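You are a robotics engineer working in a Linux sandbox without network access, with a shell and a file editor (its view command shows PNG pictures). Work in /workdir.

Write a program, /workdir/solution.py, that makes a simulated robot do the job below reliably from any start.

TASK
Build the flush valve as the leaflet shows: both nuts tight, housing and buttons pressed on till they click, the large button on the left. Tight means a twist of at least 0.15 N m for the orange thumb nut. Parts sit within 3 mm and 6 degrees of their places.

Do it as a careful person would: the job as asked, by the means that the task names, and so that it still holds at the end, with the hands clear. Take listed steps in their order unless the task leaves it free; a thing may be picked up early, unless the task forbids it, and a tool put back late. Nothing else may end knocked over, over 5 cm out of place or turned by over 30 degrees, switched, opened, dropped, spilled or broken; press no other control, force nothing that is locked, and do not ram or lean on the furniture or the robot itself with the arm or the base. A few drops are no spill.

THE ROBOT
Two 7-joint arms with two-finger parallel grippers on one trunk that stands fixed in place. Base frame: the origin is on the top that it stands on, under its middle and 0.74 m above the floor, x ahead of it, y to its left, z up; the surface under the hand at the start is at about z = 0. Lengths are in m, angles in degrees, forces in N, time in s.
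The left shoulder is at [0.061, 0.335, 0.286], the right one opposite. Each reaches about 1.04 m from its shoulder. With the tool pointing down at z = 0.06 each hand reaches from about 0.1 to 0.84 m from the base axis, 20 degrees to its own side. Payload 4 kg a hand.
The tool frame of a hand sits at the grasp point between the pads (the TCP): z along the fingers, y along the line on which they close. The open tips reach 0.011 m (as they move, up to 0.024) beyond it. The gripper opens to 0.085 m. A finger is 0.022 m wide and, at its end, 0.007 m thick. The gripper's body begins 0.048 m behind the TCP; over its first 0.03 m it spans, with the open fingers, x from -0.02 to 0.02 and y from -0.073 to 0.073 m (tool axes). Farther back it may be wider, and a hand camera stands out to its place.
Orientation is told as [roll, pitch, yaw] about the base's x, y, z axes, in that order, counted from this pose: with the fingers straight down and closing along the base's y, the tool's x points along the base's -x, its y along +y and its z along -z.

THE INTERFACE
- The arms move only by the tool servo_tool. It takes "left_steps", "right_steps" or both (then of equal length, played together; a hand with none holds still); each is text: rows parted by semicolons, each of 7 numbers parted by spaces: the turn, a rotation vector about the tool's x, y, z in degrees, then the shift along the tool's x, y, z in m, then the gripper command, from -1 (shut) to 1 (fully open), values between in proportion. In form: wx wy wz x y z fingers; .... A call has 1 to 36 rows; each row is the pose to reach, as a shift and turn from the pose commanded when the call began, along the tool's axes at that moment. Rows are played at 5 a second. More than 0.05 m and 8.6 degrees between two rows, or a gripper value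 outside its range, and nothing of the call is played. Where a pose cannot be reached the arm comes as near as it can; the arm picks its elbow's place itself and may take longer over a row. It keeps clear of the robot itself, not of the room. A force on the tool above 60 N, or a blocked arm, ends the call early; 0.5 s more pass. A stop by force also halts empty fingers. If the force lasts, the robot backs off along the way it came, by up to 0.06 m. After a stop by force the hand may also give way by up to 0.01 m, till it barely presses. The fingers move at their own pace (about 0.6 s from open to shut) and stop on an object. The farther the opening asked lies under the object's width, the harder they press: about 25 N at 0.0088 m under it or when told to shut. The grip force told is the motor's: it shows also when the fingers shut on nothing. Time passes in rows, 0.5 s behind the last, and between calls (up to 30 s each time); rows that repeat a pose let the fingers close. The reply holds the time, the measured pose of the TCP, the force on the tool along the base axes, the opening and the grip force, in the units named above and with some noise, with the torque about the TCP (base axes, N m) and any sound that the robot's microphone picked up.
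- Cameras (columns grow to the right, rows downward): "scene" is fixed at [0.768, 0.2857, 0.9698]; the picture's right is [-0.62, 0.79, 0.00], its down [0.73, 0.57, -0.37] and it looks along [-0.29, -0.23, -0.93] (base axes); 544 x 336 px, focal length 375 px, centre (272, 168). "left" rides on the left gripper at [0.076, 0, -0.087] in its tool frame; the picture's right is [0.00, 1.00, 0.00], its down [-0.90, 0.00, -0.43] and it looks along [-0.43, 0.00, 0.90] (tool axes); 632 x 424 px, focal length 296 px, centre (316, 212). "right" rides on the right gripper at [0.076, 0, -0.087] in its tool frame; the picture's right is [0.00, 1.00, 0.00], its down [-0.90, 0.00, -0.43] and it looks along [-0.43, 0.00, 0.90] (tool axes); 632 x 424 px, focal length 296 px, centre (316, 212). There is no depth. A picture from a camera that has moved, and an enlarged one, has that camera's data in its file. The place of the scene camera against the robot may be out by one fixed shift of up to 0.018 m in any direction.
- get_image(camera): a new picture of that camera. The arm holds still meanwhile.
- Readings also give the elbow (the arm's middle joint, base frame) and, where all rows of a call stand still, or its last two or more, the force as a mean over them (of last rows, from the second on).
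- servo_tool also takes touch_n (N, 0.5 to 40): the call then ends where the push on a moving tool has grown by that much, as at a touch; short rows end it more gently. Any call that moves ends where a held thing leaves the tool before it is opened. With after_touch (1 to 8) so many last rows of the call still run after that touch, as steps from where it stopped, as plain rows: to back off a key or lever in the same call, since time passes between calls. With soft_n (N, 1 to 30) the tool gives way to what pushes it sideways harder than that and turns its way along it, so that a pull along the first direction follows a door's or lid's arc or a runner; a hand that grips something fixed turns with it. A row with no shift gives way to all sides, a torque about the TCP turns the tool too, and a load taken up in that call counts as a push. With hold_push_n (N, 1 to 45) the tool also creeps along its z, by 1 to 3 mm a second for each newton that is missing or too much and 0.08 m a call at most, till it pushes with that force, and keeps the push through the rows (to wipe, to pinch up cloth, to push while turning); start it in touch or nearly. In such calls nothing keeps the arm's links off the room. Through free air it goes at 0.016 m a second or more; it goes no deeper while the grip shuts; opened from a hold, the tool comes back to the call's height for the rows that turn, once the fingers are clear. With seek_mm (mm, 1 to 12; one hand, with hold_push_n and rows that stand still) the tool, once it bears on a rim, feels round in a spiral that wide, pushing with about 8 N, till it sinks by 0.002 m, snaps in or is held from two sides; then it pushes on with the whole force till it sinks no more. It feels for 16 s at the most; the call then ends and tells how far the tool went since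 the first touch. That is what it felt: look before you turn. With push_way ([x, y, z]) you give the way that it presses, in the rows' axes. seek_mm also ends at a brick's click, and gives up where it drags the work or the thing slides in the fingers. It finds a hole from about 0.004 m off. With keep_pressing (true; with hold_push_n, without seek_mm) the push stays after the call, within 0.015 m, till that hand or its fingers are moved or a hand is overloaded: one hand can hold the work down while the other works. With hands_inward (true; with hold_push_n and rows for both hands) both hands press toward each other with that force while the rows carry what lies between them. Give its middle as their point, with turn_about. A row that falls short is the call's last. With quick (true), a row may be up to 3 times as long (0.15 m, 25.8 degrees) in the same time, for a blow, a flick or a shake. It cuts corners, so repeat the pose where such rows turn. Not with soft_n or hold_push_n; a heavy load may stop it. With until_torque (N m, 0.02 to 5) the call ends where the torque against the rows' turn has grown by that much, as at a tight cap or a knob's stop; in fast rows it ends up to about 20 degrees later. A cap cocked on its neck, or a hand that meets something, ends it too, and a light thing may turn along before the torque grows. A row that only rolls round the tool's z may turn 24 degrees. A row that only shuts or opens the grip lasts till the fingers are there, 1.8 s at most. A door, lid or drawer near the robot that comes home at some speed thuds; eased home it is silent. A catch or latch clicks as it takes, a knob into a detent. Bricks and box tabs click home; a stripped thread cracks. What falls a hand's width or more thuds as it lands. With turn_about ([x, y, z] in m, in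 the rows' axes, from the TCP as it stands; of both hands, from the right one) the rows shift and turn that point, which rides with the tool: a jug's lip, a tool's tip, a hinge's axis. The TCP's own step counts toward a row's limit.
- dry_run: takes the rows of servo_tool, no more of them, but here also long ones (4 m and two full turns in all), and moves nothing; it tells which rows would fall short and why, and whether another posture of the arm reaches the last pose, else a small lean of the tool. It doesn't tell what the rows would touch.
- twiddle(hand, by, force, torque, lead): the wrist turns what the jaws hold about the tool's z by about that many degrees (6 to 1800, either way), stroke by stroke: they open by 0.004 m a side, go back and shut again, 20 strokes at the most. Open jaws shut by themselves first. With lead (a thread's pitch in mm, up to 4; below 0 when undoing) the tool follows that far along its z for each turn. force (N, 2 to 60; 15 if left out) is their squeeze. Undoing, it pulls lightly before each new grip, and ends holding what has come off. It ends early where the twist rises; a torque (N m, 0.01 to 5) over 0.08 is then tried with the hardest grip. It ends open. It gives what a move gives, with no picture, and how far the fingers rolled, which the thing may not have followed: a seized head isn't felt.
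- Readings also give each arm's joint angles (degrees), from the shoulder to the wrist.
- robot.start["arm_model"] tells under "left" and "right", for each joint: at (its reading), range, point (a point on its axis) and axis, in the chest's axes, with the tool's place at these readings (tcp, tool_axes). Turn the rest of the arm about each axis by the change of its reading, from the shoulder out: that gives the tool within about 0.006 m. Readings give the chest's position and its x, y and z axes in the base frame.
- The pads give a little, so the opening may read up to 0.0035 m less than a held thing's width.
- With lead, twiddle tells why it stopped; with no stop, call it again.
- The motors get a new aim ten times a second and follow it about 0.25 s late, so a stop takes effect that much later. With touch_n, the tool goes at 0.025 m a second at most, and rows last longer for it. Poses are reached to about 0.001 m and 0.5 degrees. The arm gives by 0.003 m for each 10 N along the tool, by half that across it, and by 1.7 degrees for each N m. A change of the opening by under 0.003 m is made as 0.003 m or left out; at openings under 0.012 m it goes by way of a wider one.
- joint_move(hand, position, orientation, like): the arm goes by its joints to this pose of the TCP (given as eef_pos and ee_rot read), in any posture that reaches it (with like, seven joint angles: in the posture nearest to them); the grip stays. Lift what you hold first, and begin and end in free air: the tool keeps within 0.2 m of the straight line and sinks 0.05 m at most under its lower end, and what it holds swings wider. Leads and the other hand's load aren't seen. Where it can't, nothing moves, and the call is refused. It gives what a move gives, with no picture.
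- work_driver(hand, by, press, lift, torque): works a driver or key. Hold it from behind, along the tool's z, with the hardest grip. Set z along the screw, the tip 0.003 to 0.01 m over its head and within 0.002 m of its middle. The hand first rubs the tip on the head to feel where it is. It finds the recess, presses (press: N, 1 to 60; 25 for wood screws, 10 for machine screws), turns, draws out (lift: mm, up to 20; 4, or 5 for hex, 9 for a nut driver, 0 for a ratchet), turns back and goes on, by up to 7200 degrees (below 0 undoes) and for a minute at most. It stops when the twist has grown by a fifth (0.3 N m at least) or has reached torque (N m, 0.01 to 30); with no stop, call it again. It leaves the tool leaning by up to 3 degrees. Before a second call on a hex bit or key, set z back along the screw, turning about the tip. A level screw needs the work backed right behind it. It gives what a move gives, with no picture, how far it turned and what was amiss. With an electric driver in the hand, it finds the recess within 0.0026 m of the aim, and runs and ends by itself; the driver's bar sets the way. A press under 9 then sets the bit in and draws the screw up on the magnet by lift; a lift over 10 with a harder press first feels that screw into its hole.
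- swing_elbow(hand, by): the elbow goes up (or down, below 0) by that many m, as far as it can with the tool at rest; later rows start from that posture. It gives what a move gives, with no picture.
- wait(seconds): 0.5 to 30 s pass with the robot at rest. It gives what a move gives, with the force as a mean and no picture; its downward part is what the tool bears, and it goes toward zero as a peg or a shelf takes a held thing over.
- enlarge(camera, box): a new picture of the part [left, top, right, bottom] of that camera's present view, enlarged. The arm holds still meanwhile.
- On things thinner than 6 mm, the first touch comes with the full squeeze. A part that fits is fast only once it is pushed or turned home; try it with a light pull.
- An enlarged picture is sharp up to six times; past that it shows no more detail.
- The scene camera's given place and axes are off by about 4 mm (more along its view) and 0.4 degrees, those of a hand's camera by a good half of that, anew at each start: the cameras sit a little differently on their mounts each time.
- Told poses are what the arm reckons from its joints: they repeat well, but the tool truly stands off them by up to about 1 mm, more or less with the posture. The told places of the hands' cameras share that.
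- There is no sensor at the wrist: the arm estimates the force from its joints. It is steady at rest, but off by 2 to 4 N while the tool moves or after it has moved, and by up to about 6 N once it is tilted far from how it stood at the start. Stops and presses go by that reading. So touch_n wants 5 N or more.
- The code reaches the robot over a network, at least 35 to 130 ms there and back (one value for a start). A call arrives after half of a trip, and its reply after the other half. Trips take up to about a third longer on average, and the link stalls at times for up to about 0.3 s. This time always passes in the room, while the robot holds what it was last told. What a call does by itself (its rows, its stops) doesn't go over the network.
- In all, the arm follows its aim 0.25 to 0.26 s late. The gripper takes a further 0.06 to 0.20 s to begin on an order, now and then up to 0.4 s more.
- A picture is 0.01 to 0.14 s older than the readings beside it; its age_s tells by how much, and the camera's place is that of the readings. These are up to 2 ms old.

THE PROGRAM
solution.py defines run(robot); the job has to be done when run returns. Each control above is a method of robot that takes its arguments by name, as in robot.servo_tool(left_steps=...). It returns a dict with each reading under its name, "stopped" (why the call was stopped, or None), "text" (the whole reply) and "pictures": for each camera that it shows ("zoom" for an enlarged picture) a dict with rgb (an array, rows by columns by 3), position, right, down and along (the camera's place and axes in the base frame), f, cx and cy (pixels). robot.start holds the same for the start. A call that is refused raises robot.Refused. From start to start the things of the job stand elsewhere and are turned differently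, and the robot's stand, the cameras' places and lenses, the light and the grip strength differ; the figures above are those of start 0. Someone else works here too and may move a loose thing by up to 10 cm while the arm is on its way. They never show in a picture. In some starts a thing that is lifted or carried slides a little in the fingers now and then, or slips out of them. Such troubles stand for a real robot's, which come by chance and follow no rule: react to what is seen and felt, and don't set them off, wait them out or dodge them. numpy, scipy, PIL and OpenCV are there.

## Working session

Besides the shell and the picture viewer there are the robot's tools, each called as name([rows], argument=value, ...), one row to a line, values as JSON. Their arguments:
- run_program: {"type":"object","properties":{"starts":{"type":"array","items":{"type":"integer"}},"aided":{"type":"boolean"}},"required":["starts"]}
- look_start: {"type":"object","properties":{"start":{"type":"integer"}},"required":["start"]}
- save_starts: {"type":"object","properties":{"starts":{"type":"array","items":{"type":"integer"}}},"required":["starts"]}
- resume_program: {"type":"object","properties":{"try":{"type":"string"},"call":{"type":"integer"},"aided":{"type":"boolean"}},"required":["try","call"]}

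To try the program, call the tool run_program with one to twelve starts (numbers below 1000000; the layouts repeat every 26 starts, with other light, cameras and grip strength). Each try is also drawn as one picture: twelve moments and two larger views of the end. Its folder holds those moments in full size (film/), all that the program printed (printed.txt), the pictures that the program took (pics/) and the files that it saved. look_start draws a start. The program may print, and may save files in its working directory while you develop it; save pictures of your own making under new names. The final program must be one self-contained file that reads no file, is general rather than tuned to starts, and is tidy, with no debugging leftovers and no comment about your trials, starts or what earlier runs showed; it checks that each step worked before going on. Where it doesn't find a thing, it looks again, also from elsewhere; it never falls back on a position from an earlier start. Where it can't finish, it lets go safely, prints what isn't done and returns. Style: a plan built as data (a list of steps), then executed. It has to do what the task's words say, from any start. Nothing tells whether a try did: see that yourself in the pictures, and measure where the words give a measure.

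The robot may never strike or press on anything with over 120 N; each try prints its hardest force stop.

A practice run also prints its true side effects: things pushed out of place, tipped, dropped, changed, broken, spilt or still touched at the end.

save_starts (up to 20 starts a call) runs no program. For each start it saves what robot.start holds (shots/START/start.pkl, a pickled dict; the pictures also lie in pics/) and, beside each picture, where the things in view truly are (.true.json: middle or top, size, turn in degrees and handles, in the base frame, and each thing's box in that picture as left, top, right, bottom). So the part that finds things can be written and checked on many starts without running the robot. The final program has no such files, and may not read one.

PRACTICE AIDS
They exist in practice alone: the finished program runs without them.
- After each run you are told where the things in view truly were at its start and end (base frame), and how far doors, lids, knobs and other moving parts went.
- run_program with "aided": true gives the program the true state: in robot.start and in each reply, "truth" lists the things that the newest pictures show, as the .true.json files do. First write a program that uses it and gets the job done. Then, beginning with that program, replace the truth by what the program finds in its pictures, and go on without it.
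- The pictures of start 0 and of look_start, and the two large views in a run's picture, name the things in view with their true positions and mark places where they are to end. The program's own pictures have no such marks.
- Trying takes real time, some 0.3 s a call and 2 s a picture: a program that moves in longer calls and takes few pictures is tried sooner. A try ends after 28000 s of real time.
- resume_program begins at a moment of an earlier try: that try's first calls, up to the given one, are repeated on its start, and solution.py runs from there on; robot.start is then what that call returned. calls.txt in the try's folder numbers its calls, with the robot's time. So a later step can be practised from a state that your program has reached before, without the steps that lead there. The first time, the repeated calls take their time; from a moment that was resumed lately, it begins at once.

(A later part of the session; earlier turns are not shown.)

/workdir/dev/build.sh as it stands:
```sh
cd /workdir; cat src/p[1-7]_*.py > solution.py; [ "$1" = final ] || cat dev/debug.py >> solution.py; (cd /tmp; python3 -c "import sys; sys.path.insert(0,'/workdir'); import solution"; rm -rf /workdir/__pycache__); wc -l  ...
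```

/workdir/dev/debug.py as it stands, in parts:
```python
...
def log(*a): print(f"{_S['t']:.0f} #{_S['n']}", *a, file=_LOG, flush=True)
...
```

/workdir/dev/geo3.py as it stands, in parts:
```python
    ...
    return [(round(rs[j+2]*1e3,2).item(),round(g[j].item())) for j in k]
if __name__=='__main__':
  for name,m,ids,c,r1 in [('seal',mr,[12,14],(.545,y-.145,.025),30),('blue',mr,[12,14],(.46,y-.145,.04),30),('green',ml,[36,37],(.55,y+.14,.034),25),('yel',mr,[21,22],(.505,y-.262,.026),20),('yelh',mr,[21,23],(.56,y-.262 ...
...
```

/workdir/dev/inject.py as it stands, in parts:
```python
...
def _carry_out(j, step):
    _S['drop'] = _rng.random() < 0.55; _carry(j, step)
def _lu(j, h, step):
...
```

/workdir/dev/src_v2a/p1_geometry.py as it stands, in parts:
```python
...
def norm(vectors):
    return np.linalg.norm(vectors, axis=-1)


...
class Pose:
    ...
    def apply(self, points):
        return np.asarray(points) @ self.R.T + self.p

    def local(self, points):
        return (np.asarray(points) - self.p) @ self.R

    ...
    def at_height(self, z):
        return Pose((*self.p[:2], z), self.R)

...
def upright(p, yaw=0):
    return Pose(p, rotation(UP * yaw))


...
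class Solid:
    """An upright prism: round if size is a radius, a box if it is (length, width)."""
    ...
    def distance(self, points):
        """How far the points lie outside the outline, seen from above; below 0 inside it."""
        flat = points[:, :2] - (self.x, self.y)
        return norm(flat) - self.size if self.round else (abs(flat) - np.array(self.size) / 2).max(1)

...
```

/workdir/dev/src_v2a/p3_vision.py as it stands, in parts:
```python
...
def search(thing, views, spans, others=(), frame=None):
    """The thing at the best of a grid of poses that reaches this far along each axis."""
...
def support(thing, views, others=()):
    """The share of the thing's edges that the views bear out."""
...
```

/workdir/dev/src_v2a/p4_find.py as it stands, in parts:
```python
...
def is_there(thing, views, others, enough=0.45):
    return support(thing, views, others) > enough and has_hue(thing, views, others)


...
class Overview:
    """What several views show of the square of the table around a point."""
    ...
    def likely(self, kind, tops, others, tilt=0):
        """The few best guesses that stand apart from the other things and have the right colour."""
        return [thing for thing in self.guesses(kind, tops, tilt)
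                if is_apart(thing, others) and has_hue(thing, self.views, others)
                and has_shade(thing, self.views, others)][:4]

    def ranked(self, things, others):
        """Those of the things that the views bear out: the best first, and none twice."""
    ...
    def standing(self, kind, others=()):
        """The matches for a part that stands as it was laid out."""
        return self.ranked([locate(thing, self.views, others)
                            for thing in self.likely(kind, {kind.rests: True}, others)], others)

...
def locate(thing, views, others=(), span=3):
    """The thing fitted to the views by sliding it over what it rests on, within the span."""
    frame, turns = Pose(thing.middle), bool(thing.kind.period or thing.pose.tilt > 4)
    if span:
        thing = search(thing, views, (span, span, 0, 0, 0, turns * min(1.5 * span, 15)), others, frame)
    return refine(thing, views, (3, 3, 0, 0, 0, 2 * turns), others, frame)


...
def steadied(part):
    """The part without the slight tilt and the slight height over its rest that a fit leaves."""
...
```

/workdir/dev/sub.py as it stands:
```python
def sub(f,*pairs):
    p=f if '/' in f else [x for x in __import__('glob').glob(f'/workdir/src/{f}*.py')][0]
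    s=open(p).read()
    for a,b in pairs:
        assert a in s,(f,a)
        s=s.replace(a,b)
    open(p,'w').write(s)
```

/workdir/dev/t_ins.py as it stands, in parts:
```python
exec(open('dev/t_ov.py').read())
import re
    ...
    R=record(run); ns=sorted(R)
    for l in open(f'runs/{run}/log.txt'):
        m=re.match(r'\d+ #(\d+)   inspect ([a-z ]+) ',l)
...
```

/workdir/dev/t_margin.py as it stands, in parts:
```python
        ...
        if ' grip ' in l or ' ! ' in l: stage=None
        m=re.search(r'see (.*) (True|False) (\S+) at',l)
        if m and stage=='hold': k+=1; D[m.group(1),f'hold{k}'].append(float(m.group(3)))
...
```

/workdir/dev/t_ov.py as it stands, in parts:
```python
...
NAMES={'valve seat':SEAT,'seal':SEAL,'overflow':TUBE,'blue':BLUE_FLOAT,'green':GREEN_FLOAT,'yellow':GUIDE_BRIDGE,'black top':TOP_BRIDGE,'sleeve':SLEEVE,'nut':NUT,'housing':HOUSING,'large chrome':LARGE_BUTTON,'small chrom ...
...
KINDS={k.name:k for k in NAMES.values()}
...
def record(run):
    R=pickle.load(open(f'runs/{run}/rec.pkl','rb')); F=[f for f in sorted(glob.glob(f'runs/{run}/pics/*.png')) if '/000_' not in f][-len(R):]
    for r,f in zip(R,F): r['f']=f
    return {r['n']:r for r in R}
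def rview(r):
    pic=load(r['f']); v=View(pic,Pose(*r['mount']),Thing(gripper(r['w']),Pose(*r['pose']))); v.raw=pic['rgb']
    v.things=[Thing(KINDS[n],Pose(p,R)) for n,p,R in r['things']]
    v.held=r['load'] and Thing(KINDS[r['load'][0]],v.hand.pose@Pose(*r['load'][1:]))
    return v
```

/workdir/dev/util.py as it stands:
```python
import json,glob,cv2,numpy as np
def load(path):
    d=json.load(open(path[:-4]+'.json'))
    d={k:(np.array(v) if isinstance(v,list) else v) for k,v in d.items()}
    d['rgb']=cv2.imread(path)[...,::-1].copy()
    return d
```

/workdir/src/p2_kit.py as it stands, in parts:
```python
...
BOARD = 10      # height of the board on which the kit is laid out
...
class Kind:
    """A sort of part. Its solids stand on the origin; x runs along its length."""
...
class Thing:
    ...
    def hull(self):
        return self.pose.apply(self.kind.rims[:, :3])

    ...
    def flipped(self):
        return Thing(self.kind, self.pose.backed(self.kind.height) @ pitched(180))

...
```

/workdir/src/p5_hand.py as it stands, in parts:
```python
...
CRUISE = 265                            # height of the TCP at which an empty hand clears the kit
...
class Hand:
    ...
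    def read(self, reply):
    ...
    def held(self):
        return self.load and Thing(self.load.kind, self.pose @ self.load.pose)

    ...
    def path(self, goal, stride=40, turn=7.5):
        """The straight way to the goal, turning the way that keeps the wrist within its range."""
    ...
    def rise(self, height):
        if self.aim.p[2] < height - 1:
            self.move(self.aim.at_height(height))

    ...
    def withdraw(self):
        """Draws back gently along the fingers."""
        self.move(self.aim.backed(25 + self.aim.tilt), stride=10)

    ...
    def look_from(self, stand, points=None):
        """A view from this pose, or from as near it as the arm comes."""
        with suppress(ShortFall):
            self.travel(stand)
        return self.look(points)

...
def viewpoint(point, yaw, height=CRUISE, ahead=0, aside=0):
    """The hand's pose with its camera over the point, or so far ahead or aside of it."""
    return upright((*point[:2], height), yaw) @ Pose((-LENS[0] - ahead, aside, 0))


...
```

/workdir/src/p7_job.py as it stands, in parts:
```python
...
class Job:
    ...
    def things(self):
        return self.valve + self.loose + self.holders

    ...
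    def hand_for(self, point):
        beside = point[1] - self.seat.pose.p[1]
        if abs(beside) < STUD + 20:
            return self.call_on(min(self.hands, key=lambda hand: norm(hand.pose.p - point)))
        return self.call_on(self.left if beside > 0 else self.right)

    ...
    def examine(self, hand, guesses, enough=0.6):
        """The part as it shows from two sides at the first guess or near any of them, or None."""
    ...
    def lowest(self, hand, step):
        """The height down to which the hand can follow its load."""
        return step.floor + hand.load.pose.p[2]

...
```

```bash
cd /workdir; python3 - <<'E'
import sys; sys.path.insert(0,'dev')
from sub import sub
sub('p2',('''BENCH = Kind("free table and board", (Solid((440, 900), -1, 0, x=60), Solid((280, 660), 0, BOARD)))''',
 '''KIT_BOARD = Solid((660, 280), 0, BOARD)
BENCH = Kind("board and free table", (KIT_BOARD, Solid((900, 440), -1, 0, y=-60)))     # round the seat'''))
sub('p4',
('''    def standing(self, kind, others=()):
        """The matches for a part that stands as it was laid out."""
        return self.ranked([locate(thing, self.views, others)
                            for thing in self.likely(kind, {kind.rests: True}, others)], others)

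    def strays(self, kind, bench, others):
        """The matches for a part that may lie in any way, on the bench or on the other things."""
        tops = self.tops([bench, *others])
        return self.ranked([locate(thing, self.views, others) for tilt in kind.tilts
                            for thing in self.likely(kind, tops, others, tilt)], others)
''','''    def standing(self, kind, area=True, others=()):
        """The matches for a part that stands in this area as it was laid out."""
        return self.ranked(self.likely(kind, {kind.rests: area}, others), others)

    def strays(self, kind, bases, others):
        """The matches for a part that may lie in any way on one of the bases."""
        tops = self.tops(bases)
        return self.ranked([thing for tilt in kind.tilts for thing in self.likely(kind, tops, others, tilt)],
                           others)
'''),
('''        for thing in sorted(things, key=lambda thing: 0.1 * (thing.bottom > 2 * BOARD)
                            - support(thing, self.views, others)):
''','''        for thing in sorted((locate(thing, self.views, others) for thing in things),
                            key=lambda thing: -support(thing, self.views, others)):
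'''),
("is_there(thing, self.views, others, 0.3)","is_there(thing, self.views, others, 0.27)"),
)
sub('p7',
('''    def call_on(self, hand):''','''    @property
    def bench(self):
        return Thing(BENCH, self.seat.pose.at_height(0))

    def call_on(self, hand):'''),
("        parts, known = [], [thing.kind for thing in self.loose]\n","        board = overview.tops([self.bench])[BOARD]\n        parts, known = [], [thing.kind for thing in self.loose]\n"),
("overview.standing(kind, self.things + parts)","overview.standing(kind, board, self.things + parts)"),
('''    def examine(self, hand, guesses, enough=0.6):
        """The part as it shows from two sides at the first guess or near any of them, or None."""''',
'''    def examine(self, hand, guesses):
        """The part as it shows in three views at the first guess or near any of them, or None."""'''),
('''        for yaw in sorted((yaw, yaw + 75), key=lambda yaw: abs(yaw - hand.aim.yaw % 360)):
            views.append(hand.look_from(viewpoint(first.middle, yaw, CRUISE, 110),
''','''        stands = [(yaw, 110), (yaw + 37.5, 20), (yaw + 75, 110)]
        for yaw, ahead in stands[::1 if hand.aim.yaw % 360 < yaw + 37.5 else -1]:
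            views.append(hand.look_from(viewpoint(first.middle, yaw, CRUISE, ahead),
'''),
("is_there(fit, views, others, enough))","is_there(fit, views, others, 0.55))"),
("step.entry + 8, 13)], 0.52)","step.entry + 8, 13)])"),
('''        seat = self.seat.pose.p
        bench = Thing(BENCH, upright((*seat[:2], 0)))
        for place in (near, *(seat + (x, y, 0) for x in (-50, 100) for y in (-220, 0, 220))):
''','''        places = self.seat.pose.apply(list(product((-240, 0, 240), (-100, 50), [0])))
        for place in (near, *sorted(places, key=lambda place: norm(place - near))):
'''),
('''            for guess in Overview(views, place).strays(kind, bench, self.things)[:3]:
                if part := self.examine(self.hand_for(guess.middle), [guess, guess.flipped()]):
                    return steadied(part)
''','''            overview = Overview(views, place)
            for bases in [self.bench], self.things:
                for guess in overview.strays(kind, bases, self.things)[:2]:
                    if part := self.examine(self.hand_for(guess.middle), [guess, guess.flipped()]):
                        return steadied(part)
'''),
("            gap = min(taken.query(hull[:, :2])[0].min(), *(140, 330) - abs(hull - self.seat.pose.p).max(0)[:2])\n",
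 "            gap = min(taken.query(hull[:, :2])[0].min(), -KIT_BOARD.distance(self.seat.pose.local(hull)).max())\n"),
("self.lowest(hand, step) > step.entry - 1.5","self.lowest(hand, step) > step.entry + 1"),
("slack = 0.5, 0.5, 0.5, 0, 0.3, 0.5 * bool(held.kind.period)","slack = 0.5, 0.5, 0.5, bool(held.kind.aside), 0.3, 0.5 * bool(held.kind.period)"),
)
sub('p5',
('''            self.withdraw()
            self.rise(CRUISE)
''','''            with suppress(ShortFall):   # a push leaves the commanded pose deeper than the hand is
                self.withdraw()
            self.aim = self.pose
            self.rise(CRUISE)
'''))
sub('p6',("PRESSES = (16, 22, 28)  # N","PRESSES = 16, 22, 24, 28    # N"))
E
cat > dev/t_hunt.py <<'E'
exec(open('dev/t_ov.py').read())
import re
def hunt(run,n,kind,place=None):
    R=record(run); ns=sorted(R); i=ns.index(n); V=[rview(R[k]) for k in ns[i-2:i+1]]; T=V[0].things
    place=V[1].pose.p-(30,0,0); t0=time.time(); O=Overview(V,place)
    U=[u for u in R[n]['truth'] if any(k is kind and a in u['name'] for a,k in NAMES.items())]
    out=[]
    for bases in [Thing(BENCH,T[0].pose.at_height(0))],T:
        S=O.strays(kind,bases,T); out.append(S)
    def d(s): return min([norm(s.middle-1e3*np.array(u['centre'])) for u in U],default=999)
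    print(run,n,kind.name,f'{time.time()-t0:.0f}s true',[(u['centre'],u['tilt']) for u in U],' || '.join(' '.join(f"{'*'*int(d(s)<12)}{support(s,V,T):.2f}@{s.pose.tilt:.0f}" for s in S[:4]) for S in out),flush=True)
    return V,out
def hunts(run):
    R=record(run); ns=sorted(R); L=open(f'runs/{run}/log.txt').read().split('\n')
    for i in range(2,len(ns)):
        if ns[i]>34 and all(abs(R[k]['pose'][0][2]-300)<4 for k in ns[i-2:i+1]) and not abs(R[ns[i-3]]['pose'][0][2]-300)<4:
            l=next((l for l in L if f'#{ns[i]} ' in l and ' see ' in l),None)
            if l: yield ns[i],KINDS[re.search(r'see (.*) (True|False)',l).group(1)]
if __name__=='__main__':
    for a in sys.argv[1:]:
        if ',' in a: r,n,k=a.split(','); hunt(r,int(n),KINDS[k])
        else:
            for n,k in hunts(a): hunt(a,n,k)
E
export OMP_NUM_THREADS=1; (timeout 560 python3 dev/t_hunt.py 028_start64 028_start65 028_start67 028_start74 028_start75 027_start63 > /tmp/h1.txt 2>&1 &); timeout 560 python3 dev/t_hunt.py 027_start60 027_start58 027_start62 > /tmp/h2.txt 2>&1; sleep 5; cat /tmp/h1.txt /tmp/h2.txt
```

```text
028_start64 384 small button 9s true [([0.375, 0.251, 0.021], 0)] 0.44@90 0.40@90 || 
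028_start64 399 small button 15s true [([0.375, 0.251, 0.021], 0)]  || 0.45@0 0.37@90 0.33@180
028_start64 417 small button 15s true [([0.375, 0.251, 0.021], 0)]  || 0.31@90 0.29@90 0.29@90
028_start64 434 small button 11s true [([0.375, 0.251, 0.021], 0)]  || 0.33@180 0.30@90 0.28@180
028_start64 448 small button 11s true [([0.375, 0.251, 0.021], 0)]  || 0.46@0 0.33@180 0.32@90 0.28@90
028_start64 466 small button 14s true [([0.375, 0.251, 0.021], 0)]  || 0.37@90 0.37@90 0.33@180 0.30@90
028_start64 477 small button 15s true [([0.375, 0.251, 0.021], 0)] *0.36@0 || 0.54@0 0.42@90 0.32@90 0.30@0
028_start65 303 thumb nut 12s true [([0.534, 0.096, 0.018], 0), ([0.475, 0.162, 0.018], 0)] *0.61@0 || 
028_start67 188 spacer sleeve 25s true [([0.46, -0.091, 0.136], 0), ([0.399, -0.194, 0.04], 0)] *0.73@0 0.49@72 0.37@36 0.33@72 || 0.34@72 0.28@36 0.27@90
028_start67 237 small float 8s true [([0.568, 0.173, 0.022], 0)] *0.81@0 || 
028_start74 331 button housing 23s true [([0.353, 0.108, 0.024], 0)] *0.72@0 0.29@66 || 0.28@180
028_start75 138 guide bridge 6s true [([0.51, -0.153, 0.019], 6)] *0.51@0 || 
027_start63 56 seal 2s true [([0.505, -0.136, 0.022], 20)] *0.58@0 || 
027_start63 193 spacer sleeve 18s true [([0.433, -0.162, 0.018], 90), ([0.375, -0.325, 0.04], 0)] *0.78@90 0.36@72 || 
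027_start63 225 spacer sleeve 15s true [([0.461, -0.184, 0.04], 0), ([0.375, -0.325, 0.04], 0)] *0.74@0 0.38@36 0.38@90 0.36@36 || 0.47@36 0.31@90
027_start63 281 spacer sleeve 20s true [([0.46, -0.091, 0.136], 0), ([0.358, -0.044, 0.018], 90)] *0.66@90 0.48@72 0.34@90 0.34@90 || 0.49@90 0.30@72 0.30@36 0.29@72
027_start63 310 spacer sleeve 18s true [([0.46, -0.091, 0.136], 0), ([0.58, -0.035, 0.018], 90)] *0.88@90 0.55@90 0.46@72 0.29@72 || 0.44@72 0.39@90 0.35@36 0.33@72
027_start63 343 spacer sleeve 16s true [([0.46, -0.091, 0.136], 0), ([0.55, 0.164, 0.04], 180)] *0.84@0 0.40@90 0.36@36 0.29@36 || 0.31@90 0.29@72 0.28@72 0.27@36
027_start63 387 small float 4s true [([0.524, 0.165, 0.022], 0)] *0.87@0 || 
027_start60 56 seal 4s true [([0.509, -0.146, 0.018], 170)] *0.65@0 || 
027_start60 110 overflow tube 29s true [([0.318, -0.189, 0.027], 100)] *0.35@98 || 
027_start60 137 overflow tube 24s true [([0.318, -0.189, 0.027], 100)] *0.40@98 || 
027_start60 172 overflow tube 26s true [([0.552, -0.185, 0.033], 93)] *0.47@92 || *0.35@98
027_start60 204 overflow tube 25s true [([0.43, -0.234, 0.085], 0)] *0.67@0 0.37@98 0.33@98 || 0.40@98
027_start60 308 spacer sleeve 17s true [([0.379, -0.211, 0.028], 71), ([0.375, -0.325, 0.04], 0)] *0.73@72 0.42@72 0.32@36 0.30@36 || 0.37@90 0.31@36 0.28@90 0.27@72
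027_start60 339 spacer sleeve 20s true [([0.46, -0.21, 0.018], 90), ([0.375, -0.325, 0.04], 0)] *0.78@90 0.39@72 || 0.46@36 0.38@72 0.30@90 0.30@72
027_start60 371 spacer sleeve 19s true [([0.459, -0.184, 0.04], 0), ([0.375, -0.325, 0.04], 0)] *0.66@0 0.34@72 0.31@36 0.29@36 || 0.50@36 0.39@72 0.33@90 0.27@90
027_start60 422 spacer sleeve 14s true [([0.46, -0.09, 0.136], 0), ([0.39, -0.324, 0.042], 36)] *0.70@36 0.33@72 || *0.38@36 0.35@90 0.34@72 0.28@72
027_start60 455 spacer sleeve 17s true [([0.46, -0.09, 0.136], 0), ([0.39, -0.324, 0.042], 36)] 0.44@72 0.36@72 0.33@90 0.28@72 || 0.31@72 0.30@90 0.27@36
027_start60 466 spacer sleeve 15s true [([0.46, -0.09, 0.136], 0), ([0.39, -0.324, 0.042], 36)] *0.67@36 0.45@72 0.31@36 0.29@36 || 0.32@36 0.29@90
027_start60 496 spacer sleeve 19s true [([0.46, -0.09, 0.136], 0), ([0.39, -0.324, 0.042], 36)] 0.32@90 0.31@72 || 0.31@90 0.29@72 0.29@90 0.28@36
027_start60 507 spacer sleeve 19s true [([0.46, -0.09, 0.136], 0), ([0.39, -0.324, 0.042], 36)] 0.40@72 0.38@36 0.30@72 || 0.39@72 0.31@36
027_start58 56 seal 2s true [([0.521, -0.152, 0.018], 11)] *0.67@0 || 
027_start58 138 large float 6s true [([0.455, -0.151, 0.025], 0)] *0.69@0 || 
027_start58 247 spacer sleeve 16s true [([0.46, -0.092, 0.136], 0), ([0.351, 0.015, 0.018], 90)] *0.70@90 0.43@72 0.30@36 || 0.39@90 0.28@72
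027_start58 276 spacer sleeve 16s true [([0.46, -0.092, 0.136], 0), ([0.58, -0.035, 0.018], 90)] *0.80@90 0.33@36 || 0.39@72 0.32@90 0.31@72 0.30@72
027_start58 308 spacer sleeve 16s true [([0.46, -0.092, 0.136], 0), ([0.55, 0.165, 0.04], 0)] *0.64@0 0.39@90 0.30@72 0.28@36 || 0.28@72 0.27@72
027_start62 81 overflow tube 20s true [([0.386, -0.048, 0.085], 0)] *0.56@0 || 0.28@98
027_start62 131 large float 4s true [([0.462, -0.13, 0.025], 0)] *0.83@0 || 
027_start62 227 spacer sleeve 12s true [([0.46, -0.041, 0.136], 0), ([0.456, -0.367, 0.008], 90)] *0.51@90 0.31@72 || 0.28@90 0.28@0
027_start62 258 spacer sleeve 14s true [([0.46, -0.041, 0.136], 0), ([0.461, -0.134, 0.04], 180)] *0.71@0 0.30@36 0.30@90 0.27@72 || 0.37@36 0.30@90
027_start62 311 small float 5s true [([0.502, 0.124, 0.022], 0)] *0.84@0 || 
```

```bash
cd /workdir; sed -i "s/_S\['drop'\] = _rng.random() < 0.55/_S['drop'] = _rng.random() < (0.1 if PLAN.index(step) < 7 else 0.5)/" dev/inject.py; sh dev/build.sh; cat dev/inject.py >> solution.py; grep -n "_rng.random" solution.py
```

```text
1453 solution.py
1459:    _S['drop'] = _rng.random() < (0.1 if PLAN.index(step) < 7 else 0.5); _carry(j, step)
```

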